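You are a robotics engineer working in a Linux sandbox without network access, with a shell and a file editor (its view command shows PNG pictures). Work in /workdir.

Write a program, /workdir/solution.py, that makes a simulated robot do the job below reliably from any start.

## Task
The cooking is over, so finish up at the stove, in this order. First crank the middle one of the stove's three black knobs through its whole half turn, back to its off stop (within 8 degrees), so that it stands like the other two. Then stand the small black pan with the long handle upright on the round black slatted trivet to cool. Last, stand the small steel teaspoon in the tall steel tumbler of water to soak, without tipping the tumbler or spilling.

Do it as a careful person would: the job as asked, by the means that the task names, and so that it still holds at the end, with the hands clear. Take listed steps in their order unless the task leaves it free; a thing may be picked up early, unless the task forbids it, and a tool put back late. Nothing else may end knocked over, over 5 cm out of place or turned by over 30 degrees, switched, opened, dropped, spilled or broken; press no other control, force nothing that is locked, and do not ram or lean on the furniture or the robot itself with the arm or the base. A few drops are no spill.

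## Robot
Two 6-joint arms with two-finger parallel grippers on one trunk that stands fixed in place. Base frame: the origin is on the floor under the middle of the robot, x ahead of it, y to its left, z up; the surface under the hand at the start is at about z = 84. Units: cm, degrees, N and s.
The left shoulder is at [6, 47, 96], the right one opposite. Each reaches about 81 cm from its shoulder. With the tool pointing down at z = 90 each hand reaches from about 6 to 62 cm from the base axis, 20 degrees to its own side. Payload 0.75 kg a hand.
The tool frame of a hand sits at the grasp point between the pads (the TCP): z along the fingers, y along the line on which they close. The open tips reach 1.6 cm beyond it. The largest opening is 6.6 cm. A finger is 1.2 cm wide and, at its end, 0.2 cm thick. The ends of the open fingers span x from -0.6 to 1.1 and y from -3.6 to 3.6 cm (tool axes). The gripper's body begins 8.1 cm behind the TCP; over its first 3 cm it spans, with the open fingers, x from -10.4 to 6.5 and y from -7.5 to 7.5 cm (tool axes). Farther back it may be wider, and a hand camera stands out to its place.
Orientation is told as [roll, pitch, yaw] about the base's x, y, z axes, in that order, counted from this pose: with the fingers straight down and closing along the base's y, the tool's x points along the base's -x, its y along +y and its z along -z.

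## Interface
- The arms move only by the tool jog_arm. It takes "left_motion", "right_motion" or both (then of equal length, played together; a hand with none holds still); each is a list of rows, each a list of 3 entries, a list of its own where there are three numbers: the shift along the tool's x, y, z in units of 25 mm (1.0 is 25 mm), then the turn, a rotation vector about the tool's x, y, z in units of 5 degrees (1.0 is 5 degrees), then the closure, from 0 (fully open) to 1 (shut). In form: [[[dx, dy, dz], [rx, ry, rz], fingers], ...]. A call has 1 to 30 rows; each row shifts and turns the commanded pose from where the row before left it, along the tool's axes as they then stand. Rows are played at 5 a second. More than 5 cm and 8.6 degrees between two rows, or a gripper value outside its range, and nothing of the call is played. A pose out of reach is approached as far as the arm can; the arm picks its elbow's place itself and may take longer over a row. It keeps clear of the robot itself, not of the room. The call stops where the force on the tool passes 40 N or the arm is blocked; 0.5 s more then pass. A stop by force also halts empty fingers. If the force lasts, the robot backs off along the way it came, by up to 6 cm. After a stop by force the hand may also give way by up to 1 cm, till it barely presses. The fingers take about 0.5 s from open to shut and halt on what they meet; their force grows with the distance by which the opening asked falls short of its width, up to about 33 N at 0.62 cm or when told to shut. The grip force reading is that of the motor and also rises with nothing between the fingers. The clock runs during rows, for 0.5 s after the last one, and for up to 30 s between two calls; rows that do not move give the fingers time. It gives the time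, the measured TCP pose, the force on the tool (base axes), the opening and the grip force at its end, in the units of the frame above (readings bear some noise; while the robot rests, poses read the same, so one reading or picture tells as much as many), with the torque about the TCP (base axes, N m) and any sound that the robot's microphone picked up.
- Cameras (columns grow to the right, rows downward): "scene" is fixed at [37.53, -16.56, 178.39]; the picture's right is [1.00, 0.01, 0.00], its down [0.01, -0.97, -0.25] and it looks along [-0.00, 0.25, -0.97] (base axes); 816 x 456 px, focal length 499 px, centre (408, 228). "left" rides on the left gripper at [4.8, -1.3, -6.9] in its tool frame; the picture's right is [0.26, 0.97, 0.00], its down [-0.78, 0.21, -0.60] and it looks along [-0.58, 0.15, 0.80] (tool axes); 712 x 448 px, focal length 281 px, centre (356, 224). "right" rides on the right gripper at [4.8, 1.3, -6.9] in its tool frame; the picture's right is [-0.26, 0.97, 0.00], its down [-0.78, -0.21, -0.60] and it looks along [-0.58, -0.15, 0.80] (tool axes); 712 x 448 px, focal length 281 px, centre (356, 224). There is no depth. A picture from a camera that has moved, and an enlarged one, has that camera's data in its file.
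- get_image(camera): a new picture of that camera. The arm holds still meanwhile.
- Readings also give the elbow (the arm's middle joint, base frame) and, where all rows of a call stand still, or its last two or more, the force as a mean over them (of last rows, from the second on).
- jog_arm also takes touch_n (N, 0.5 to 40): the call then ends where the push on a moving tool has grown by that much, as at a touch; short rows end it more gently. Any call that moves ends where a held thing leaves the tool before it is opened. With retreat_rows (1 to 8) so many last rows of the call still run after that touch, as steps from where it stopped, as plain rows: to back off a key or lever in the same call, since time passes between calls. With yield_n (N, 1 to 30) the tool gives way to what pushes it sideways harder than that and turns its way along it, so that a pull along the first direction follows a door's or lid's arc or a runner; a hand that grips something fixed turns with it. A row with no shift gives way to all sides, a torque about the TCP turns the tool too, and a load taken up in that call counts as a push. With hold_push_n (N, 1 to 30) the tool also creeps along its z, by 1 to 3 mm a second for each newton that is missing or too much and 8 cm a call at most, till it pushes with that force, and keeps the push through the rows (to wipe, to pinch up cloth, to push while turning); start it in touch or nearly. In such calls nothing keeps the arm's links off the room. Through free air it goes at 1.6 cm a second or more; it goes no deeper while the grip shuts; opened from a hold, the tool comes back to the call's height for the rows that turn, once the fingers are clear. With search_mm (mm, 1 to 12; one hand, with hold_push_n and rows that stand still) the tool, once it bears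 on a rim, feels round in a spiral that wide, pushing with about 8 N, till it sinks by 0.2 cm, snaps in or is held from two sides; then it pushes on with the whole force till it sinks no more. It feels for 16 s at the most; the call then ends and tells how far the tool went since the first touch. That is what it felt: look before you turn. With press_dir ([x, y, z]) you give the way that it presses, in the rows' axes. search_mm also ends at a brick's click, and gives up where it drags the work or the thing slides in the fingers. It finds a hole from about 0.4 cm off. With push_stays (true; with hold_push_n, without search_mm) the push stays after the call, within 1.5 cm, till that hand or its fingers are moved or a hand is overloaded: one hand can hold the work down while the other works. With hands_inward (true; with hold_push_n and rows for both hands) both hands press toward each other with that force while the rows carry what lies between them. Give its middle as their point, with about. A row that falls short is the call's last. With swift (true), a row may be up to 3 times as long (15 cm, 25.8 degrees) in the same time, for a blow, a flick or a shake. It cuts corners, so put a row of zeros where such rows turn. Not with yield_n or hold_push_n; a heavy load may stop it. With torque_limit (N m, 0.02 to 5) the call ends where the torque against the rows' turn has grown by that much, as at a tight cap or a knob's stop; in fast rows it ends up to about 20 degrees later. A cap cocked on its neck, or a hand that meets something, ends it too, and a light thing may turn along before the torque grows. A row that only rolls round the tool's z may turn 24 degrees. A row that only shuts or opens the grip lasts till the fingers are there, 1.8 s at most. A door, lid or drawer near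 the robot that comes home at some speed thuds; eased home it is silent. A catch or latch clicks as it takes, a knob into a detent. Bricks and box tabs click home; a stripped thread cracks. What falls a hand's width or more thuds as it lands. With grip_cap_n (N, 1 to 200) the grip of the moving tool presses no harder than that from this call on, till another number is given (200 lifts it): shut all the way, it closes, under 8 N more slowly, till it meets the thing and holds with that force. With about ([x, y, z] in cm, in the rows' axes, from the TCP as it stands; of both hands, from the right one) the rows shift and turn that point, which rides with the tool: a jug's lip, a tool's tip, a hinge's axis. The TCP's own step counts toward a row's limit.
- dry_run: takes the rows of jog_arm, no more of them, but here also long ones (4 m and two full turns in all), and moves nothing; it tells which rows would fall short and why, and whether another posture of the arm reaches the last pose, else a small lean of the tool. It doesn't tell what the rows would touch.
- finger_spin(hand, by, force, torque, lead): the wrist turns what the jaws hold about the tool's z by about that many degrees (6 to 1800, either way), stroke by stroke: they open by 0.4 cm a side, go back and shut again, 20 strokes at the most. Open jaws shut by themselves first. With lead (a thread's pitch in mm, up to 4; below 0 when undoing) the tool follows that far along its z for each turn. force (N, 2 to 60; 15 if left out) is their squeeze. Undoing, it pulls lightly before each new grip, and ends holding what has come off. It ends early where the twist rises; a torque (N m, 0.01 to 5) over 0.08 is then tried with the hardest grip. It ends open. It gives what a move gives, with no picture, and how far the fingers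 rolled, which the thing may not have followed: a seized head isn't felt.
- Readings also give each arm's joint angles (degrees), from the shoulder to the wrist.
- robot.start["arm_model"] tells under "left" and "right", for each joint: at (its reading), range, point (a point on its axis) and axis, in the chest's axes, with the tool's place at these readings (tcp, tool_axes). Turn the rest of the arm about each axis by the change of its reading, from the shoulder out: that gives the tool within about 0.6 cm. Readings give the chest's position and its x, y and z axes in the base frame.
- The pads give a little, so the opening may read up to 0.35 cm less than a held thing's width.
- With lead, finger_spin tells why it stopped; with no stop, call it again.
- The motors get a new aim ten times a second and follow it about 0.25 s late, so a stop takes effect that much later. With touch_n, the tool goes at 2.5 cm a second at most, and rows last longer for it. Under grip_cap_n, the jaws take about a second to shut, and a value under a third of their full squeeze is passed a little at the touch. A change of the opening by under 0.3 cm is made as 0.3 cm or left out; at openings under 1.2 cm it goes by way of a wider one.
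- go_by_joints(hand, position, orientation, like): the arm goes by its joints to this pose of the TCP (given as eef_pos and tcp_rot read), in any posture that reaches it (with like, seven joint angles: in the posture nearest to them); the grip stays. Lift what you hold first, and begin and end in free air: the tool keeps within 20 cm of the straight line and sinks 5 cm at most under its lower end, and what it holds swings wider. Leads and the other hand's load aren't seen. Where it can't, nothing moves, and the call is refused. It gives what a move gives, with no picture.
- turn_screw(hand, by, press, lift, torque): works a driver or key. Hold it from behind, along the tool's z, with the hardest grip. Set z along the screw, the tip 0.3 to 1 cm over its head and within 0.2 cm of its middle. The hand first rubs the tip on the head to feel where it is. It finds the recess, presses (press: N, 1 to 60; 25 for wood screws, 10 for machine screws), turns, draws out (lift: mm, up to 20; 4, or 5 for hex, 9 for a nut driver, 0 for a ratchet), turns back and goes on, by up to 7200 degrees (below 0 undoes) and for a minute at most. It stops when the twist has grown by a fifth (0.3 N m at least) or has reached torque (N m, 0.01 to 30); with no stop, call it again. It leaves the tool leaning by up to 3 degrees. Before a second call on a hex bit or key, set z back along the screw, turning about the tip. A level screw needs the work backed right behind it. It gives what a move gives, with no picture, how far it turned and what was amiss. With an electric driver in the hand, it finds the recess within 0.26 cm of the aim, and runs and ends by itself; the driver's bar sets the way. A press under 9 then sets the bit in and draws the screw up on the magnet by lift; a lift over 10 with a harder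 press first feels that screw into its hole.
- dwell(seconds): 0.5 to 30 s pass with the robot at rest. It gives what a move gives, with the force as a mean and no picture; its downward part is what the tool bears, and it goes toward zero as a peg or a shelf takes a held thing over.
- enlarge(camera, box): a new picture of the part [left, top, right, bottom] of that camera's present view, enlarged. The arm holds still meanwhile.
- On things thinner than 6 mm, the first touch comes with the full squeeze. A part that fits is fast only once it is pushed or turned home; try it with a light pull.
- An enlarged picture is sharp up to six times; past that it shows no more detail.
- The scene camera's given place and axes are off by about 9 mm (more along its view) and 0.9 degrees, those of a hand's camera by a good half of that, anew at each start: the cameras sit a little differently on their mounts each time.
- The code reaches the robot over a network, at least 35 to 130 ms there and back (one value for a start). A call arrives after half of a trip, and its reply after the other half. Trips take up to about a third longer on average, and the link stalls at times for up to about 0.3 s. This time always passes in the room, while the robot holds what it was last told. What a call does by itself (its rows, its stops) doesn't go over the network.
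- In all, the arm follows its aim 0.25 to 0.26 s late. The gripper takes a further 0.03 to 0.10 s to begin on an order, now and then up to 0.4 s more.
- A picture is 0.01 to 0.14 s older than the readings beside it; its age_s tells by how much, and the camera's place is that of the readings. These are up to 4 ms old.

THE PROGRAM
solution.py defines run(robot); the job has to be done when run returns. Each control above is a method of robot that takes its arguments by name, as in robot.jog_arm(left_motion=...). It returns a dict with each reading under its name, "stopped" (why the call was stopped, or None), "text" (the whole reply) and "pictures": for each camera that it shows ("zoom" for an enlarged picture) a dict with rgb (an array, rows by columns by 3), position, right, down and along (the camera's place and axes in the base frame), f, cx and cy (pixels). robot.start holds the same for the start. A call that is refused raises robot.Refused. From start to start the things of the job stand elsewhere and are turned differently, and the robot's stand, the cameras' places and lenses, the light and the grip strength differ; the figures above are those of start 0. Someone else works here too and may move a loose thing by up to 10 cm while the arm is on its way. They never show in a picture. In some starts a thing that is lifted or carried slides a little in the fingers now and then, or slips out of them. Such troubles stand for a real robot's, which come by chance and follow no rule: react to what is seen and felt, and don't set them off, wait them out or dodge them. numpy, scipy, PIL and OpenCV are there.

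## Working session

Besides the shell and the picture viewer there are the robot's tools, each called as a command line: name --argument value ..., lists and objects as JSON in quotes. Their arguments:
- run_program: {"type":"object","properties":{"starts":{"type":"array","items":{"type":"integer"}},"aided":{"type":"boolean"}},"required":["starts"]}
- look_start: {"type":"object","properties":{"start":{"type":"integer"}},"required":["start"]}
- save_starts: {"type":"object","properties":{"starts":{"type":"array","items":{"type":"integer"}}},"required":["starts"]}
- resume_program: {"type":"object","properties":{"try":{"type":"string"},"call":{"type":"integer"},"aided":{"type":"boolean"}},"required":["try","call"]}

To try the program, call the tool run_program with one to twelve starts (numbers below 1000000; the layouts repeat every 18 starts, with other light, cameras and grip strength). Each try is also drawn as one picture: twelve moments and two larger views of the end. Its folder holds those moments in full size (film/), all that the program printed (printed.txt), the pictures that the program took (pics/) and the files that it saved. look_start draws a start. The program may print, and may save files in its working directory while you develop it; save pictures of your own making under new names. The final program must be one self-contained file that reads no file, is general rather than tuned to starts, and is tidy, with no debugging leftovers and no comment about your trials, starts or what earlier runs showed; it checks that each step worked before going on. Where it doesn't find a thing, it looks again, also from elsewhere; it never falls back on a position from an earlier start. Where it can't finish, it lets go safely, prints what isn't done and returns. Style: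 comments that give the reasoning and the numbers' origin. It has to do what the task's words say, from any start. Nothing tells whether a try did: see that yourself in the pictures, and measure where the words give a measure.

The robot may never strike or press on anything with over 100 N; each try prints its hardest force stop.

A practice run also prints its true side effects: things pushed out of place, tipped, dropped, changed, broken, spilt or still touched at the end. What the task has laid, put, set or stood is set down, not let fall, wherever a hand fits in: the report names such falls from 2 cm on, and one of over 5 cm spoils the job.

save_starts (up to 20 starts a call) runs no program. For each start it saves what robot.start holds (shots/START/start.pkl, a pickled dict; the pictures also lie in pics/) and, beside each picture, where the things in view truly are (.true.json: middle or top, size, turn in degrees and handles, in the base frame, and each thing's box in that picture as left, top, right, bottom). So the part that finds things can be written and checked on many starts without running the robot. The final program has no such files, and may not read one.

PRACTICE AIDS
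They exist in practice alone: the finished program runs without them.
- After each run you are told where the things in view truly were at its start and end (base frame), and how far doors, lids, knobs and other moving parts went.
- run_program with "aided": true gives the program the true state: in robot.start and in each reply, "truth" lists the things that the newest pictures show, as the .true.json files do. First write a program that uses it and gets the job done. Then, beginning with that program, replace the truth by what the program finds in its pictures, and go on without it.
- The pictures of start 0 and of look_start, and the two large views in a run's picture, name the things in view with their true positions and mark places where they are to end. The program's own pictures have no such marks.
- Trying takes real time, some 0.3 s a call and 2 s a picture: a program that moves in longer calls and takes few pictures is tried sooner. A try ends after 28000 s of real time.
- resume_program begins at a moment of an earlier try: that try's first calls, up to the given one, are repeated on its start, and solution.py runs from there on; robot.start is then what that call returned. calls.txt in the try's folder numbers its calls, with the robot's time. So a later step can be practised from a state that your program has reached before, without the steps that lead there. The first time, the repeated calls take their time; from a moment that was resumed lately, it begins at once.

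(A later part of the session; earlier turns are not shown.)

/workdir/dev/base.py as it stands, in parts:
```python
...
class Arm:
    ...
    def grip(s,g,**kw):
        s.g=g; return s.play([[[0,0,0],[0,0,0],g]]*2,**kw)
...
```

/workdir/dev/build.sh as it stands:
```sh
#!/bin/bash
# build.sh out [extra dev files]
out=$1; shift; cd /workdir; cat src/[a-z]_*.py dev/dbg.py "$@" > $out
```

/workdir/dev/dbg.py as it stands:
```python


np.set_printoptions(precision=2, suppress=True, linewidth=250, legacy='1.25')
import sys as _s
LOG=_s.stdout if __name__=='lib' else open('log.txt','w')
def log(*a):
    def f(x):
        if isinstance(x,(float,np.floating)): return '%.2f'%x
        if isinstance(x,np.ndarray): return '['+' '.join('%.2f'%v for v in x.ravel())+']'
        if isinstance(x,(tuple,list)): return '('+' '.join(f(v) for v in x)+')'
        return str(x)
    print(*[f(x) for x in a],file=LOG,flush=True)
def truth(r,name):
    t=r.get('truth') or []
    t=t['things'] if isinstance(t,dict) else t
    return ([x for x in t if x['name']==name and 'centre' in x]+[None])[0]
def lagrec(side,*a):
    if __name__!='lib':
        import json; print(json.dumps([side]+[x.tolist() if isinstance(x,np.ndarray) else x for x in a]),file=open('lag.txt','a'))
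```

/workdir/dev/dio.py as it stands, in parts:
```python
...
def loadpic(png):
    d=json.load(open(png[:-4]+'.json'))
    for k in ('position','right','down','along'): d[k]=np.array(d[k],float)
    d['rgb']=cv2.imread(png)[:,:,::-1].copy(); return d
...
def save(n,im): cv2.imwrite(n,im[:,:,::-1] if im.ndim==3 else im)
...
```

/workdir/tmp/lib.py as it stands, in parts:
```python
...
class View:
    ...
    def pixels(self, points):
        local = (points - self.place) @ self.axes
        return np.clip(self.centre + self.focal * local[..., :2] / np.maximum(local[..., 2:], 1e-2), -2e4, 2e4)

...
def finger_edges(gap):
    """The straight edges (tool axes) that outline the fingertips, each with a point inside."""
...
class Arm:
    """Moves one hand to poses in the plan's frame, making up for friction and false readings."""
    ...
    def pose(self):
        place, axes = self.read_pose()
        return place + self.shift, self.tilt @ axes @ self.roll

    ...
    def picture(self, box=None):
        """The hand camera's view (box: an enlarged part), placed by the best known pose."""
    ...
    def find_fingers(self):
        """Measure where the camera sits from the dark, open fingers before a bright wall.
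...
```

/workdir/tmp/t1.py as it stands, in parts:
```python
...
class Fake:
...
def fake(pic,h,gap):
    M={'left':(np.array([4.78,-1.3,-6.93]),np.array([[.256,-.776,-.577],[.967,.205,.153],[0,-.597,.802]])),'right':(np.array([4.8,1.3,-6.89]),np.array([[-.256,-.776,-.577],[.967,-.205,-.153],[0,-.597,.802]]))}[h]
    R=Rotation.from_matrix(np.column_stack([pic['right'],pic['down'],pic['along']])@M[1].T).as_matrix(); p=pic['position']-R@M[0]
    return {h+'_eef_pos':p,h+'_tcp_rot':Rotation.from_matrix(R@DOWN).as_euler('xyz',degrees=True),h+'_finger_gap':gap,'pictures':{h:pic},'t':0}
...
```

run_program --starts '[1,4,5,7,8,10,12,14]' --aided true

```text
start 1: the program ran to its end; ended at 224 s after 128 calls; force stops 0; side effects: none; picture: runs/012_start1/film.png
truly, at the start (base frame, cm): middle gas knob middle [72.7, 17.4, 88.9], turned to 180.0 degrees (shut 0.0, open 180.0); small black tempering pan middle [42.0, 3.2, 87.3], turned -90.0 degrees; trivet top [38.0, 33.0, 85.8], turned -90.0 degrees; teaspoon middle [55.0, 0.0, 84.7], turned -90.0 degrees; trivet middle [38.0, 33.0, 84.9], turned -90.0 degrees; steel tumbler middle [44.0, -12.0, 89.2], turned -90.0 degrees; lighter plunger middle [60.1, 1.4, 85.0], slid to -0.0 (shut 0.0, open 1.4); left gas knob middle [72.7, 28.3, 88.9], turned to -0.0 degrees (shut 0.0, open 180.0); kitchen scale middle [40.0, -37.0, 84.9], turned -86.0 degrees; steel gas lighter middle [68.0, -0.5, 84.9], turned 166.0 degrees; right gas knob middle [72.7, 6.2, 88.9], turned to -0.0 degrees (shut 0.0, open 180.0); kitchen scale tare button middle [31.8, -43.1, 85.9], slid to -0.0 (shut 0.0, open 0.2); pot tongs handle middle [66.0, 45.9, 85.3], turned to -6.0 degrees (shut -6.0, open 35.0); steel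 pot tongs middle [63.6, 47.2, 85.6], turned 151.0 degrees
truly, at the end (base frame, cm): middle gas knob middle [72.7, 17.4, 88.9], turned to 0.0 degrees (shut 0.0, open 180.0); small black tempering pan middle [42.0, 3.2, 87.3], turned -90.0 degrees; trivet top [38.0, 33.0, 85.8], turned -90.0 degrees; teaspoon middle [55.0, 0.0, 84.7], turned -90.0 degrees; tumbler top [44.0, -12.0, 84.4], turned -90.0 degrees; trivet middle [38.0, 33.0, 84.9], turned -90.0 degrees; steel tumbler middle [44.0, -12.0, 89.2], turned -90.0 degrees; kitchen scale tare button middle [31.8, -43.1, 85.9], slid to -0.0 (shut 0.0, open 0.2); kitchen scale middle [40.0, -37.0, 84.9], turned -86.0 degrees
truly, parts that move: middle gas knob turns from 0 (shut) to 180 (open) degrees: 180 at the start, -0 to 180 on the way, 0 at the end; lighter plunger slides from 0 (shut) to 14 (open) mm: -0 at the start, -0 to -0 on the way, -0 at the end; left gas knob turns from 0 (shut) to 180 (open) degrees: -0 at the start, -0 to -0 on the way, -0 at the end; right gas knob turns from 0 (shut) to 180 (open) degrees: -0 at the start, -0 to -0 on the way, -0 at the end; kitchen scale tare button slides from 0 (shut) to 2 (open) mm: -0 at the start, -0 to -0 on the way, -0 at the end; pot tongs handle turns from -6 (shut) to 35 (open) degrees: -6 at the start, -6 to -6 on the way, -6 at the end

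start 4: the program ran to its end; ended at 252 s after 156 calls; force stops 1, the hardest at 40 N; side effects: none; picture: runs/012_start4/film.png
truly, at the start (base frame, cm): middle gas knob middle [72.7, 12.4, 88.9], turned to 180.0 degrees (shut 0.0, open 180.0); small black tempering pan middle [42.0, -1.7, 87.3], turned -90.0 degrees; trivet top [38.0, 28.0, 85.8], turned -90.0 degrees; teaspoon middle [55.0, -5.0, 84.7], turned -90.0 degrees; tumbler top [44.0, -17.0, 84.4], turned -90.0 degrees; steel tumbler middle [44.0, -17.0, 89.2], turned -90.0 degrees; trivet middle [38.0, 28.0, 84.9], turned -90.0 degrees; lighter plunger middle [60.1, -3.6, 85.0], slid to -0.0 (shut 0.0, open 1.4); kitchen scale middle [40.0, -42.0, 84.9], turned -86.0 degrees; steel gas lighter middle [68.0, -5.5, 84.9], turned 166.0 degrees
truly, at the end (base frame, cm): middle gas knob middle [72.7, 12.4, 88.9], turned to 179.9 degrees (shut 0.0, open 180.0); small black tempering pan middle [42.0, -1.7, 87.3], turned -90.0 degrees; trivet top [38.0, 28.0, 85.8], turned -90.0 degrees; teaspoon middle [55.0, -5.0, 84.7], turned -90.0 degrees; tumbler top [44.0, -17.0, 84.4], turned -90.0 degrees; trivet middle [38.0, 28.0, 84.9], turned -90.0 degrees; steel tumbler middle [44.0, -17.0, 89.2], turned -90.0 degrees; kitchen scale tare button middle [31.8, -48.1, 85.9], slid to -0.0 (shut 0.0, open 0.2); kitchen scale middle [40.0, -42.0, 84.9], turned -86.0 degrees
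truly, parts that move: middle gas knob turns from 0 (shut) to 180 (open) degrees: 180 at the start, 177.8 to 180 on the way, 179.9 at the end; lighter plunger slides from 0 (shut) to 14 (open) mm: -0 at the start, -0 to -0 on the way, -0 at the end; kitchen scale tare button slides from 0 (shut) to 2 (open) mm: -0 at the start, -0 to -0 on the way, -0 at the end; left gas knob turns from 0 (shut) to 180 (open) degrees: -0 at the start, -0 to -0 on the way, -0 at the end; right gas knob turns from 0 (shut) to 180 (open) degrees: -0 at the start, -0 to -0 on the way, -0 at the end; pot tongs handle turns from -6 (shut) to 35 (open) degrees: -6 at the start, -6 to -6 on the way, -6 at the end
TROUBLE the knob is still 180 degrees from its stop

start 5: the program ran to its end; ended at 234 s after 146 calls; force stops 5, the hardest at 43 N; side effects: none; picture: runs/012_start5/film.png
truly, at the start (base frame, cm): middle gas knob middle [72.7, 12.4, 88.9], turned to 180.0 degrees (shut 0.0, open 180.0); small black tempering pan middle [42.0, -1.7, 87.3], turned -90.0 degrees; trivet top [38.0, 28.0, 85.8], turned -90.0 degrees; teaspoon middle [55.0, -5.0, 84.7], turned -90.0 degrees; tumbler top [44.0, -17.0, 84.4], turned -90.0 degrees; trivet middle [38.0, 28.0, 84.9], turned -90.0 degrees; steel tumbler middle [44.0, -17.0, 89.2], turned -90.0 degrees; lighter plunger middle [60.1, -3.6, 85.0], slid to -0.0 (shut 0.0, open 1.4); kitchen scale middle [40.0, -42.0, 84.9], turned -86.0 degrees; pot tongs handle middle [66.0, 40.9, 85.3], turned to -6.0 degrees (shut -6.0, open 35.0); steel pot tongs middle [63.6, 42.2, 85.6], turned 151.0 degrees; left gas knob middle [72.7, 23.3, 88.9], turned to -0.0 degrees (shut 0.0, open 180.0); kitchen scale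 tare button middle [31.8, -48.1, 85.9], slid to -0.0 (shut 0.0, open 0.2)
truly, at the end (base frame, cm): middle gas knob middle [72.7, 12.4, 88.9], turned to 179.3 degrees (shut 0.0, open 180.0); small black tempering pan middle [42.0, -1.7, 87.3], turned -90.0 degrees; trivet top [38.0, 28.0, 85.8], turned -90.0 degrees; teaspoon middle [55.0, -5.0, 84.7], turned -90.0 degrees; tumbler top [44.0, -17.0, 84.4], turned -90.0 degrees; trivet middle [38.0, 28.0, 84.9], turned -90.0 degrees; steel tumbler middle [44.0, -17.0, 89.2], turned -90.0 degrees; kitchen scale tare button middle [31.8, -48.1, 85.9], slid to -0.0 (shut 0.0, open 0.2); kitchen scale middle [40.0, -42.0, 84.9], turned -86.0 degrees
truly, parts that move: middle gas knob turns from 0 (shut) to 180 (open) degrees: 180 at the start, 179.3 to 180 on the way, 179.3 at the end; lighter plunger slides from 0 (shut) to 14 (open) mm: -0 at the start, -0 to -0 on the way, -0 at the end; pot tongs handle turns from -6 (shut) to 35 (open) degrees: -6 at the start, -6 to -6 on the way, -6 at the end; left gas knob turns from 0 (shut) to 180 (open) degrees: -0 at the start, -0 to -0 on the way, -0 at the end; kitchen scale tare button slides from 0 (shut) to 2 (open) mm: -0 at the start, -0 to -0 on the way, -0 at the end; right gas knob turns from 0 (shut) to 180 (open) degrees: -0 at the start, -0 to -0 on the way, -0 at the end
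TROUBLE the knob is still 179 degrees from its stop

start 7: the program ran to its end; ended at 186 s after 109 calls; force stops 0; side effects: none; picture: runs/012_start7/film.png
truly, at the start (base frame, cm): middle gas knob middle [72.7, 12.4, 88.9], turned to 180.0 degrees (shut 0.0, open 180.0); small black tempering pan middle [42.0, -1.8, 87.3], turned -90.0 degrees; trivet top [38.0, 28.0, 85.8], turned -90.0 degrees; teaspoon middle [55.0, -5.0, 84.7], turned -90.0 degrees; tumbler top [44.0, -17.0, 84.4], turned -90.0 degrees; trivet middle [38.0, 28.0, 84.9], turned -90.0 degrees; steel tumbler middle [44.0, -17.0, 89.2], turned -90.0 degrees; lighter plunger middle [60.1, -3.6, 85.0], slid to -0.0 (shut 0.0, open 1.4); kitchen scale middle [40.0, -42.0, 84.9], turned -86.0 degrees; left gas knob middle [72.7, 23.3, 88.9], turned to -0.0 degrees (shut 0.0, open 180.0); steel gas lighter middle [68.0, -5.5, 84.9], turned 166.0 degrees; right gas knob middle [72.7, 1.2, 88.9], turned to -0.0 degrees (shut 0.0, open 180.0)
truly, at the end (base frame, cm): middle gas knob middle [72.7, 12.4, 88.9], turned to -0.0 degrees (shut 0.0, open 180.0); small black tempering pan middle [42.0, -1.8, 87.3], turned -90.0 degrees; trivet top [38.0, 28.0, 85.8], turned -90.0 degrees; teaspoon middle [55.0, -5.0, 84.7], turned -90.0 degrees; tumbler top [44.0, -17.0, 84.4], turned -90.0 degrees; trivet middle [38.0, 28.0, 84.9], turned -90.0 degrees; steel tumbler middle [44.0, -17.0, 89.2], turned -90.0 degrees; kitchen scale tare button middle [31.8, -48.1, 85.9], slid to -0.0 (shut 0.0, open 0.2); kitchen scale middle [40.0, -42.0, 84.9], turned -86.0 degrees
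truly, parts that move: middle gas knob turns from 0 (shut) to 180 (open) degrees: 180 at the start, -0 to 180 on the way, -0 at the end; lighter plunger slides from 0 (shut) to 14 (open) mm: -0 at the start, -0 to -0 on the way, -0 at the end; left gas knob turns from 0 (shut) to 180 (open) degrees: -0 at the start, -0 to -0 on the way, -0 at the end; right gas knob turns from 0 (shut) to 180 (open) degrees: -0 at the start, -0 to -0 on the way, -0 at the end; kitchen scale tare button slides from 0 (shut) to 2 (open) mm: -0 at the start, -0 to -0 on the way, -0 at the end; pot tongs handle turns from -6 (shut) to 35 (open) degrees: -6 at the start, -6 to -6 on the way, -6 at the end

start 8: the program ran to its end; ended at 247 s after 140 calls; force stops 4, the hardest at 42 N; side effects: the machine was left at fault (leak burner); the machine was left at fault (leak burner); picture: runs/012_start8/film.png
truly, at the start (base frame, cm): middle gas knob middle [72.7, 12.4, 88.9], turned to 180.0 degrees (shut 0.0, open 180.0); small black tempering pan middle [42.0, -1.7, 87.3], turned -90.0 degrees; trivet top [38.0, 28.0, 85.8], turned -90.0 degrees; teaspoon middle [55.0, -5.0, 84.7], turned -90.0 degrees; tumbler top [44.0, -17.0, 84.4], turned -90.0 degrees; steel tumbler middle [44.0, -17.0, 89.2], turned -90.0 degrees; trivet middle [38.0, 28.0, 84.9], turned -90.0 degrees; lighter plunger middle [60.1, -3.6, 85.0], slid to -0.0 (shut 0.0, open 1.4); kitchen scale middle [40.0, -42.0, 84.9], turned -86.0 degrees; steel gas lighter middle [68.0, -5.5, 84.9], turned 166.0 degrees; kitchen scale tare button middle [31.8, -48.1, 85.9], slid to -0.0 (shut 0.0, open 0.2); tall steel besan tin lid middle [65.0, -40.0, 96.5], turned -90.0 degrees;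 right gas knob middle [72.7, 1.2, 88.9], turned to -0.0 degrees (shut 0.0, open 180.0); tall steel besan tin middle [65.0, -40.0, 90.5], turned -90.0 degrees
truly, at the end (base frame, cm): middle gas knob middle [72.7, 12.4, 88.9], turned to 88.7 degrees (shut 0.0, open 180.0); small black tempering pan middle [42.0, -1.7, 87.3], turned -90.0 degrees; trivet top [38.0, 28.0, 85.8], turned -90.0 degrees; teaspoon middle [55.0, -5.0, 84.7], turned -90.0 degrees; tumbler top [44.0, -17.0, 84.4], turned -90.0 degrees; trivet middle [38.0, 28.0, 84.9], turned -90.0 degrees; steel tumbler middle [44.0, -17.0, 89.2], turned -90.0 degrees; kitchen scale middle [40.0, -42.0, 84.9], turned -86.0 degrees
truly, parts that move: middle gas knob turns from 0 (shut) to 180 (open) degrees: 180 at the start, 88 to 180 on the way, 88.7 at the end; lighter plunger slides from 0 (shut) to 14 (open) mm: -0 at the start, -0 to -0 on the way, -0 at the end; kitchen scale tare button slides from 0 (shut) to 2 (open) mm: -0 at the start, -0 to -0 on the way, -0 at the end; right gas knob turns from 0 (shut) to 180 (open) degrees: -0 at the start, -0 to -0 on the way, -0 at the end; left gas knob turns from 0 (shut) to 180 (open) degrees: -0 at the start, -0 to -0 on the way, -0 at the end; pot tongs handle turns from -6 (shut) to 35 (open) degrees: -6 at the start, -6 to -6 on the way, -6 at the end
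TROUBLE the knob is still 106 degrees from its stop

start 10: the program ran to its end; ended at 238 s after 141 calls; force stops 3, the hardest at 40 N; side effects: none; picture: runs/012_start10/film.png
truly, at the start (base frame, cm): middle gas knob middle [72.7, 12.4, 88.9], turned to 180.0 degrees (shut 0.0, open 180.0); small black tempering pan middle [42.0, -1.7, 87.3], turned -90.0 degrees; trivet top [38.0, 28.0, 85.8], turned -90.0 degrees; teaspoon middle [55.0, -5.0, 84.7], turned -90.0 degrees; steel tumbler middle [44.0, -17.0, 89.2], turned -90.0 degrees; trivet middle [38.0, 28.0, 84.9], turned -90.0 degrees; kitchen scale middle [40.0, -42.0, 84.9], turned -86.0 degrees; lighter plunger middle [60.1, -3.6, 85.0], slid to -0.0 (shut 0.0, open 1.4); kitchen scale tare button middle [31.8, -48.1, 85.9], slid to -0.0 (shut 0.0, open 0.2); steel gas lighter middle [68.0, -5.5, 84.9], turned 166.0 degrees; tall steel besan tin lid middle [65.0, -40.0, 96.5], turned -90.0 degrees; tall steel besan tin middle [65.0, -40.0, 90.5], turned -90.0 degrees; right gas knob middle [72.7, 1.2, 88.9], turned to -0.0 degrees (shut 0.0, open 180.0)
truly, at the end (base frame, cm): middle gas knob middle [72.7, 12.4, 88.9], turned to -0.0 degrees (shut 0.0, open 180.0); small black tempering pan middle [42.0, -1.7, 87.3], turned -90.0 degrees; trivet top [38.0, 28.0, 85.8], turned -90.0 degrees; teaspoon middle [56.4, 1.2, 84.7], turned -90.0 degrees; tumbler top [44.0, -17.0, 84.4], turned -90.0 degrees; trivet middle [38.0, 28.0, 84.9], turned -90.0 degrees; steel tumbler middle [44.0, -17.0, 89.2], turned -90.0 degrees; kitchen scale tare button middle [31.8, -48.1, 85.9], slid to -0.0 (shut 0.0, open 0.2); kitchen scale middle [40.0, -42.0, 84.9], turned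 -86.0 degrees
truly, parts that move: middle gas knob turns from 0 (shut) to 180 (open) degrees: 180 at the start, -0 to 180 on the way, -0 at the end; lighter plunger slides from 0 (shut) to 14 (open) mm: -0 at the start, -0 to -0 on the way, -0 at the end; kitchen scale tare button slides from 0 (shut) to 2 (open) mm: -0 at the start, -0 to -0 on the way, -0 at the end; right gas knob turns from 0 (shut) to 180 (open) degrees: -0 at the start, -0 to -0 on the way, -0 at the end; left gas knob turns from 0 (shut) to 180 (open) degrees: -0 at the start, -0 to -0 on the way, -0 at the end; pot tongs handle turns from -6 (shut) to 35 (open) degrees: -6 at the start, -6 to -6 on the way, -6 at the end; top drawer slides from 0 (shut) to 475 (open) mm: 0 at the start, 0 to 0 on the way, 0 at the end

start 12: the program ran to its end; ended at 124 s after 79 calls; force stops 0; side effects: none; picture: runs/012_start12/film.png
truly, at the start (base frame, cm): middle gas knob middle [72.7, 12.4, 88.9], turned to 180.0 degrees (shut 0.0, open 180.0); small black tempering pan middle [42.0, -1.8, 87.3], turned -90.0 degrees; trivet top [38.0, 28.0, 85.8], turned -90.0 degrees; teaspoon middle [55.0, -5.0, 84.7], turned -90.0 degrees; steel tumbler middle [44.0, -17.0, 89.2], turned -90.0 degrees; trivet middle [38.0, 28.0, 84.9], turned -90.0 degrees; lighter plunger middle [60.1, -3.6, 85.0], slid to -0.0 (shut 0.0, open 1.4); kitchen scale middle [40.0, -42.0, 84.9], turned -86.0 degrees; steel gas lighter middle [68.0, -5.5, 84.9], turned 166.0 degrees; left gas knob middle [72.7, 23.3, 88.9], turned to -0.0 degrees (shut 0.0, open 180.0); pot tongs handle middle [66.0, 40.9, 85.3], turned to -6.0 degrees (shut -6.0, open 35.0); steel pot tongs middle [63.6,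 42.2, 85.6], turned 151.0 degrees; kitchen scale tare button middle [31.8, -48.1, 85.9], slid to -0.0 (shut 0.0, open 0.2); right gas knob middle [72.7, 1.2, 88.9], turned to -0.0 degrees (shut 0.0, open 180.0); tall steel besan tin lid middle [65.0, -40.0, 96.5], turned -90.0 degrees
truly, at the end (base frame, cm): middle gas knob middle [72.7, 12.4, 88.9], turned to 3.9 degrees (shut 0.0, open 180.0); small black tempering pan middle [42.0, -1.8, 87.3], turned -90.0 degrees; trivet top [38.0, 28.0, 85.8], turned -90.0 degrees; teaspoon middle [55.0, -5.0, 84.7], turned -90.0 degrees; tumbler top [44.0, -17.0, 84.4], turned -90.0 degrees; trivet middle [38.0, 28.0, 84.9], turned -90.0 degrees; steel tumbler middle [44.0, -17.0, 89.2], turned -90.0 degrees; kitchen scale tare button middle [31.8, -48.1, 85.9], slid to -0.0 (shut 0.0, open 0.2); kitchen scale middle [40.0, -42.0, 84.9], turned -86.0 degrees
truly, parts that move: middle gas knob turns from 0 (shut) to 180 (open) degrees: 180 at the start, 3.9 to 180 on the way, 3.9 at the end; lighter plunger slides from 0 (shut) to 14 (open) mm: -0 at the start, -0 to -0 on the way, -0 at the end; left gas knob turns from 0 (shut) to 180 (open) degrees: -0 at the start, -0 to -0 on the way, -0 at the end; pot tongs handle turns from -6 (shut) to 35 (open) degrees: -6 at the start, -6 to -6 on the way, -6 at the end; kitchen scale tare button slides from 0 (shut) to 2 (open) mm: -0 at the start, -0 to -0 on the way, -0 at the end; right gas knob turns from 0 (shut) to 180 (open) degrees: -0 at the start, -0 to -0 on the way, -0 at the end

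start 14: the program ran to its end; ended at 300 s after 178 calls; force stops 5, the hardest at 59 N; side effects: the machine was left at fault (leak burner); the machine was left at fault (leak burner); picture: runs/012_start14/film.png
truly, at the start (base frame, cm): middle gas knob middle [77.7, 17.4, 88.9], turned to 180.0 degrees (shut 0.0, open 180.0); small black tempering pan middle [47.0, 3.3, 87.3], turned -90.0 degrees; trivet top [43.0, 33.0, 85.8], turned -90.0 degrees; teaspoon middle [60.0, 0.0, 84.7], turned -90.0 degrees; tumbler top [49.0, -12.0, 84.4], turned -90.0 degrees; steel tumbler middle [49.0, -12.0, 89.2], turned -90.0 degrees; trivet middle [43.0, 33.0, 84.9], turned -90.0 degrees; kitchen scale middle [45.0, -37.0, 84.9], turned -86.0 degrees; lighter plunger middle [65.1, 1.4, 85.0], slid to -0.0 (shut 0.0, open 1.4); kitchen scale tare button middle [36.8, -43.1, 85.9], slid to -0.0 (shut 0.0, open 0.2); steel gas lighter middle [73.0, -0.5, 84.9], turned 166.0 degrees; tall steel besan tin lid middle [70.0, -35.0, 96.5], turned -90.0 degrees
truly, at the end (base frame, cm): middle gas knob middle [77.7, 17.4, 88.9], turned to 85.2 degrees (shut 0.0, open 180.0); small black tempering pan middle [47.0, 3.3, 87.3], turned -90.0 degrees; trivet top [43.0, 33.0, 85.8], turned -90.0 degrees; teaspoon middle [60.0, 0.0, 84.7], turned -90.0 degrees; tumbler top [49.0, -12.0, 84.4], turned -90.0 degrees; trivet middle [43.0, 33.0, 84.9], turned -90.0 degrees; kitchen scale tare button middle [36.8, -43.1, 85.9], slid to -0.0 (shut 0.0, open 0.2); steel tumbler middle [49.0, -12.0, 89.2], turned -90.0 degrees; kitchen scale middle [45.0, -37.0, 84.9], turned -86.0 degrees
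truly, parts that move: middle gas knob turns from 0 (shut) to 180 (open) degrees: 180 at the start, 85.2 to 180 on the way, 85.2 at the end; lighter plunger slides from 0 (shut) to 14 (open) mm: -0 at the start, -0 to -0 on the way, -0 at the end; kitchen scale tare button slides from 0 (shut) to 2 (open) mm: -0 at the start, -0 to -0 on the way, -0 at the end; left gas knob turns from 0 (shut) to 180 (open) degrees: -0 at the start, -0 to -0 on the way, -0 at the end; right gas knob turns from 0 (shut) to 180 (open) degrees: -0 at the start, -0 to -0 on the way, -0 at the end; top drawer slides from 0 (shut) to 475 (open) mm: 0 at the start, 0 to 0 on the way, 0 at the end; pot tongs handle turns from -6 (shut) to 35 (open) degrees: -6 at the start, -6 to -6 on the way, -6 at the end
TROUBLE the knob is still 30 degrees from its stop
```

```bash
cd /workdir
for s in 4 5 8 14 1 12; do echo == $s; grep -E "^(stroke|turned|inspect|knob|left STOP|left fingers)" runs/012_start$s/log.txt | sed -E 's/stopped in row ([0-9]+) \(left hand\): /r\1 /; s/\(the readings.*measured one//; s/^knob [0-9]+ [0-9]+ \(\(([^)]*)\).*/k \1/' | cut -c1-130 | head -24 | paste -sd'|' | sed 's/|stroke/\nstroke/g'; done
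```

```text
== 4
left fingers [-0.99 0.57 0.62] [1.18]|k 2.53 [71.03 14.66 88.99 0.15 0.62 179.04]|k 1.83 [71.07 14.58 89.01 0.43 0.39 179.74]|inspect TRUE 180.00|left STOP r4 the force on the tool changed by as much as was asked; the commanded pose now lies on the row's line, as far along as
stroke 0.26 36 True (-10 28) gap 0.00 0.00|k 2.03 [71.05 14.57 89.01 0.50 0.42 179.82]|inspect TRUE 180.00|left STOP r3 the force on the tool changed by as much as was asked; the commanded pose now lies on the row's line, as far along as
stroke 0.18 36 True (-10 28) gap 0.00 0.10|k 1.94 [71.14 14.59 88.98 0.52 0.43 179.71]|inspect TRUE 180.00|left STOP r4 the force on the tool changed by as much as was asked; the commanded pose now lies on the row's line, as far along as
stroke 0.29 36 True (-10 28) gap 2.94 9.60|k 1.85 [71.12 14.58 89.01 0.36 0.49 179.94]|inspect TRUE 180.00|left STOP r4 the force on the tool changed by as much as was asked; the commanded pose now lies on the row's line, as far along as
stroke 0.06 36 True (-10 28) gap 0.00 0.10|k 1.62 [71.03 14.58 89.03 0.47 0.43 179.75]|inspect TRUE 180.00|left STOP r3 the force on the tool changed by as much as was asked; the commanded pose now lies on the row's line, as far along as
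stroke 0.25 36 True (-10 28) gap 4.12 6.50|left STOP r4 the force on the tool passed its limit at 40 N  (4.10 -4.10 0.20)|turned 4.30 F (4.10 -4.10 0.20) T (0.38 -0.07 0.40) TRUE 177.80
== 5
left fingers [-1.34 0.03 1.23] [0.98]|k 1.82 [68.16 11.38 88.65 0.89 0.51 179.70]|k 1.85 [68.06 11.45 88.71 1.00 0.26 179.89]|inspect TRUE 180.00|left STOP r6 the force on the tool changed by as much as was asked; the commanded pose now lies on the row's line, as far along as
stroke 0.11 36 True (-4 28) gap 2.75 7.10|k 2.29 [67.98 11.45 88.70 0.75 0.25 179.81]|inspect TRUE 180.00|left STOP r5 the force on the tool changed by as much as was asked; the commanded pose now lies on the row's line, as far along as
stroke 0.19 36 True (-4 28) gap 0.00 26.10|k 2.09 [67.97 11.40 88.72 0.88 0.24 180.04]|inspect TRUE 180.00|left STOP r5 the force on the tool changed by as much as was asked; the commanded pose now lies on the row's line, as far along as
stroke -0.04 36 True (-4 28) gap 3.92 8.20|left STOP r2 the force on the tool passed its limit at 43 N  (31.50 -19.80 -0.10)|turned 4.08 F (31.50 -19.80 -0.10) T (-0.02 -0.04 0.32) TRUE 179.70|k 1.95 [68.04 11.40 88.70 0.62 0.32 179.44]|inspect TRUE 179.70|left STOP r7 the force on the tool changed by as much as was asked; the commanded pose now lies on the row's line, as far along as
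stroke 0.56 36 True (-4 28) gap 4.00 10.20|left STOP r3 the force on the tool passed its limit at 40 N  (25.20 -17.10 -0.10)|turned 4.09 F (25.20 -17.10 -0.10) T (0.22 -0.01 0.37) TRUE 179.70|k 2.11 [68.03 11.40 88.72 0.88 0.27 179.63]|inspect TRUE 179.70
== 8
left fingers [0.67 -0.67 -1.03] [0.86]|k 1.52 [71.97 13.00 88.96 0.30 0.43 178.48]|k 1.59 [71.96 12.91 88.98 0.41 0.32 179.76]|inspect TRUE 180.00
stroke 0.24 36 True (-10 26) gap 4.29 9.60|turned 4.70 F (-25.30 16.70 3.00) T (-0.48 -0.07 -0.05) TRUE 148.00|k 1.47 [71.87 12.84 89.00 0.51 0.42 151.14]|inspect TRUE 148.00|left STOP r6 the force on the tool passed its limit at 40 N  (4.80 -6.20 0.30)
stroke -61.14 36 False (-10 26) gap 2.11 6.20|left STOP r10 the force on the tool passed its limit at 40 N  (-7.80 5.20 1.00)|turned 2.00 F (-7.80 5.20 1.00) T (0.00 -0.11 -0.10) TRUE 129.20|k 1.91 [71.98 12.89 88.97 0.70 0.43 135.10]|inspect TRUE 129.10
stroke -45.10 36 False (-10 26) gap 3.32 6.30|k 1.67 [71.94 12.85 88.96 0.72 0.42 135.48]|inspect TRUE 129.10|left STOP r7 the force on the tool changed by as much as was asked; the commanded pose now lies on the row's line, as far along as
stroke -45.48 36 False (-10 26) gap 2.05 7.60|left STOP r20 the force on the tool passed its limit at 42 N  (-5.70 2.80 2.70)|turned 2.43 F (-5.70 2.80 2.70) T (-0.18 -0.20 -0.12) TRUE 90.70|k 5.27 [71.93 12.72 88.98 1.75 0.62 105.62]|inspect TRUE 89.90|left STOP r8 the force on the tool changed by as much as was asked; the commanded pose now lies on the row's line, as far along as
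== 14
left fingers [-0.79 -0.09 -0.68] [0.63]|knob 26 0 ()|k 6.10 [74.12 17.68 88.77 0.30 0.40 178.33]|left fingers [-1.02 0.21 0.20] [0.62]|k 3.45 [73.37 17.42 89.02 0.34 0.45 179.38]|k 2.09 [73.57 17.13 88.96 -0.01 0.24 179.74]|inspect TRUE 180.00
stroke 0.26 36 True (-12 26) gap 4.42 6.80|turned 4.95 F (24.20 -16.10 -7.40) T (-0.11 -0.10 0.39) TRUE 145.00|k 2.52 [73.54 17.12 88.92 0.03 0.37 149.02]|inspect TRUE 145.00
stroke -59.02 36 False (-12 26) gap 3.46 5.80|k 1.77 [73.56 17.12 88.91 0.15 0.35 148.83]|inspect TRUE 145.00|left STOP r5 the force on the tool changed by as much as was asked; the commanded pose now lies on the row's line, as far along as
stroke -58.83 36 False (-12 26) gap 2.15 5.50|left STOP r4 the force on the tool passed its limit at 40 N  (-3.70 -0.40 2.50)|turned 2.08 F (-3.70 -0.40 2.50) T (-0.05 -0.43 -0.50) TRUE 142.30|left STOP r1 the force on the tool passed its limit at 59 N  (-4.40 -0.10 4.80)|k 2.21 [73.65 17.11 88.89 0.15 0.39 140.42]|inspect TRUE 135.50|left STOP r5 the force on the tool changed by as much as was asked; the commanded pose now lies on the row's line, as far along as
stroke -50.42 36 False (-12 26) gap 2.05 9.90|left STOP r19 the force on the tool passed its limit at 58 N  (0.50 -6.40 3.50)
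== 1
left fingers [-0.49 -0.23 0.05] [0.93]|k 1.70 [71.06 16.11 88.97 1.46 0.39 179.61]|k 1.33 [71.03 16.12 88.96 1.18 0.13 179.80]|inspect TRUE 180.00|left STOP r10 the force on the tool changed by as much as was asked; the commanded pose now lies on the row's line, as far along a
stroke 0.20 36 True (-2 30) gap 4.06 9.90|turned 4.47 F (6.30 -5.60 -0.20) T (-0.04 0.08 0.66) TRUE 157.90|k 1.44 [71.01 16.13 88.99 1.29 0.12 160.16]|inspect TRUE 157.90
stroke 19.84 36 True (-2 30) gap 4.31 9.40|turned 4.42 F (1.50 -5.00 -0.20) T (0.10 -0.16 0.72) TRUE 145.10|k 1.42 [71.02 16.12 88.98 1.31 0.13 148.82]|inspect TRUE 145.10|left STOP r8 the force on the tool changed by as much as was asked; the commanded pose now lies on the row's line, as far along as
stroke -58.82 36 False (-2 30) gap 2.18 9.50|turned 2.30 F (3.00 -6.30 -0.50) T (-0.07 0.27 0.59) TRUE 74.20|k 4.41 [71.13 16.53 88.95 -1.59 -0.73 64.29]|inspect TRUE 74.20|left STOP r3 the force on the tool changed by as much as was asked; the commanded pose now lies on the row's line, as far along as
stroke 25.71 36 False (-2 30) gap 2.16 8.20|turned 2.25 F (-18.50 8.80 0.50) T (-0.15 0.18 0.38) TRUE 66.90|k 4.03 [71.11 16.49 88.93 -1.45 -0.67 58.17]|inspect TRUE 66.90
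stroke -58.17 8.00 True (-2 30) gap 4.72 9.50
== 12
left fingers [-0.99 0.19 0.65] [0.85]|k 2.06 [72.12 10.85 89.22 0.36 0.49 179.39]|k 1.97 [72.33 10.77 89.15 -0.17 0.17 179.80]|inspect TRUE 180.00
stroke 0.20 36 True (-12 28) gap 4.30 7.20|turned 4.65 F (-7.60 4.20 1.10) T (-0.07 -0.54 0.31) TRUE 146.50|k 2.43 [72.29 10.73 89.14 -0.15 0.20 149.99]|inspect TRUE 146.70|left STOP r9 the force on the tool changed by as much as was asked; the commanded pose now lies on the row's line, as far along as
stroke -59.99 36 False (-12 28) gap 2.15 7.50|turned 2.40 F (-2.60 0.10 1.00) T (-0.29 0.11 0.08) TRUE 62.00|k 3.98 [72.42 11.07 89.13 -2.45 -0.53 54.27]|inspect TRUE 61.20
stroke -54.27 8.00 True (-12 28) gap 4.50 7.80|turned 4.65 F (-12.90 10.90 0.50) T (-0.19 -0.19 -0.15) TRUE 3.90|k 3.48 [72.40 11.02 89.12 -2.14 -0.42 3.57]|inspect TRUE 3.90
```

```bash
cd /workdir && sed -E 's/stopped in row ([0-9]+) \(left hand\): /r\1 /; s/\(the readings.*measured one//; s/; the commanded pose now.*of the way//' runs/012_start8/log.txt | grep -v "^knob" | sed -n 8,34p | cut -c1-170; grep -m1 "changed by" runs/012_start4/log.txt
cat > tmp/t5.py <<'E'
from t1 import *
import glob
ims=[]
for r in (1,4,5,7,8,10,12,14):
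    calls=[l.split() for l in open(f'runs/012_start{r}/calls.txt')]
    for h in ('left','right'):
        f=sorted(glob.glob(f'runs/012_start{r}/pics/*_{h}.png'))[1]; p=dio.loadpic(f)
        A=Arm(Fake(fake(p,h,6.59)),h); A.find_fingers(); v=A.picture(); pl,ax=A.pose(); im=(255*(v.rgb/255)**.6).astype(np.uint8).copy()
        for e,_ in finger_edges(6.59):
            a,b=v.pixels(pl+e@ax.T); cv2.line(im,tuple(a.round().astype(int)),tuple(b.round().astype(int)),(255,0,0),1)
        if h=='left': ims.append(im[60:330,110:600])
dio.save('tmp/m.png',np.vstack([np.hstack(ims[:4]),np.hstack(ims[4:])]))
E
dev/build.sh tmp/lib.py; python3 tmp/t5.py | paste - -
```

```text
left look 13.30 fix ([-0.05 -0.25 -0.11] [0.03 0.14 -0.59]) shift [0.09 -0.53 0.35] tilt [-1.79 -0.18 -2.75] roll 0.41 (99 0.52 61)
inspect TRUE 180.00
left  move [68.54 13.02 89.37] miss [-0.16 0.04 -0.39] [0.21 0.19 0.42] lag [-0.08 0.02 -2.40 -0.27 -1.56 0.25] F (-6.70 4.00 0.30)
left  move [68.54 13.02 89.37] miss [0.09 -0.08 0.28] [0.19 -0.36 -0.42] lag [-0.08 0.02 -2.40 -0.27 -1.40 0.25] F (7.90 -6.20 -0.80)
left  move [68.54 13.02 89.37] miss [-0.11 0.04 -0.45] [0.01 0.69 0.46] lag [-0.08 0.02 -2.40 -0.43 -1.40 0.16] F (-9.70 8.00 0.70)
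left  move [68.54 13.02 89.37] miss [0.27 -0.15 0.50] [0.08 -0.54 -0.82] lag [-0.08 0.02 -2.54 -0.43 -0.53 0.16] F (6.00 -5.60 -1.20)
left  move [70.24 13.03 89.37] miss [-0.15 0.14 -0.38] [0.03 0.62 -0.05] lag [-0.01 0.09 -2.54 -0.33 -1.05 0.16] F (0.20 -0.40 -0.60)
left  move [70.24 13.03 89.37] miss [0.03 0.09 0.06] [0.03 0.22 -0.08] lag [-0.01 0.19 -2.54 -0.24 -1.01 0.16] F (-12.70 10.50 0.50)
left  move [72.34 13.05 89.37] miss [0.00 0.01 -0.08] [-0.27 -0.07 -0.14] lag [-0.08 0.19 -2.54 -0.39 -0.87 0.16] F (6.60 -4.20 -0.50)
stroke 0.24 36 True (-10 26) gap 4.29 9.60
turned 4.70 F (-25.30 16.70 3.00) T (-0.48 -0.07 -0.05) TRUE 148.00
left  move [67.92 13.43 88.97] miss [-0.19 0.07 -0.59] [-0.04 0.24 0.06] lag [-0.08 0.19 -2.54 -0.39 -0.87 0.16] F (-6.40 4.20 -1.20)
left  move [64.46 12.85 93.78] miss [-0.20 0.06 -0.51] [-0.17 0.31 -0.12] lag [-0.08 0.10 -2.61 -0.39 -0.87 -0.44] F (-2.60 2.90 -2.30)
left look 41.10 fix ([-0.12 -0.12 -0.01] [-0.01 -0.02 -0.01]) shift [-0.02 -0.64 0.33] tilt [-1.79 -0.21 -2.77] roll 0.40 (107 0.52 68)
inspect TRUE 148.00
left  move [68.45 12.95 89.40] miss [-0.04 0.03 0.08] [0.11 -0.17 -0.07] lag [-0.12 0.10 -2.61 -0.27 -1.06 -0.44] F (-2.70 3.10 -1.60)
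left  move [70.15 12.96 89.40] miss [-0.08 0.13 0.03] [-0.33 -0.00 -0.56] lag [-0.07 0.10 -2.61 -0.02 -1.36 -0.44] F (-8.70 7.20 -0.20)
left STOP r6 the force on the tool passed its limit at 40 N  (4.80 -6.20 0.30)
left  move [71.75 12.98 89.40] miss [-0.68 -0.16 -0.30] [-0.24 -0.01 -1.13] lag [-0.07 0.10 -2.61 -0.02 -1.36 -0.44] F (4.80 -6.20 0.30)
left  move [70.78 12.82 89.09] miss [-0.04 0.17 -0.45] [-0.34 -0.22 0.22] lag [-0.07 0.10 -2.61 -0.02 -1.36 -0.44] F (13.30 -9.60 -3.30)
stroke -61.14 36 False (-10 26) gap 2.11 6.20
left STOP r10 the force on the tool passed its limit at 40 N  (-7.80 5.20 1.00)
turned 2.00 F (-7.80 5.20 1.00) T (0.00 -0.11 -0.10) TRUE 129.20
left  move [67.14 12.27 88.46] miss [0.10 0.14 -0.43] [-0.10 -0.04 -0.33] lag [-0.07 0.10 -2.61 -0.02 -1.36 -0.44] F (4.80 -2.20 -2.90)
left  move [64.37 12.77 93.80] miss [-0.01 0.02 -0.26] [0.19 0.10 -0.67] lag [-0.07 0.17 -2.70 -0.02 -1.36 -0.67] F (-9.30 8.10 -2.00)
left look 65.90 fix ([0.12 0.13 0.00] [-0.01 0.00 -0.01]) shift [0.10 -0.52 0.34] tilt [-1.78 -0.21 -2.78] roll 0.39 (99 0.51 60)
inspect TRUE 129.10
left STOP stopped in row 4 (left hand): the force on the tool changed by as much as was asked; the commanded pose now lies on the row's line, as far along as the tool got (15.30 -8.90 -2.50)
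left fingers [-0.52 -0.23 0.05] [0.98]	right fingers [0.04 -0.13 -0.65] [1.27]
left fingers [-0.98 0.64 0.63] [1.19]	right fingers [0.25 0.26 -0.31] [1.22]
left fingers [-1.35 0.05 1.24] [0.95]	right fingers [-0.06 0.41 0.61] [0.99]
left fingers [0.31 0.01 -0.49] [1.16]	right fingers [-0.26 -0.29 0.34] [0.96]
left fingers [0.25 -0.74 -0.86] [1.03]	right fingers [0.50 0.13 -0.86] [0.94]
left fingers [-0.52 0.25 -0.42] [1.09]	right fingers [-1.00 0.01 0.10] [0.99]
left fingers [-1.04 0.20 0.67] [0.87]	right fingers [-0.07 0.12 -0.42] [0.92]
left fingers [-0.66 -0.05 -0.53] [0.63]	right fingers [-0.38 0.02 -0.63] [0.80]
```

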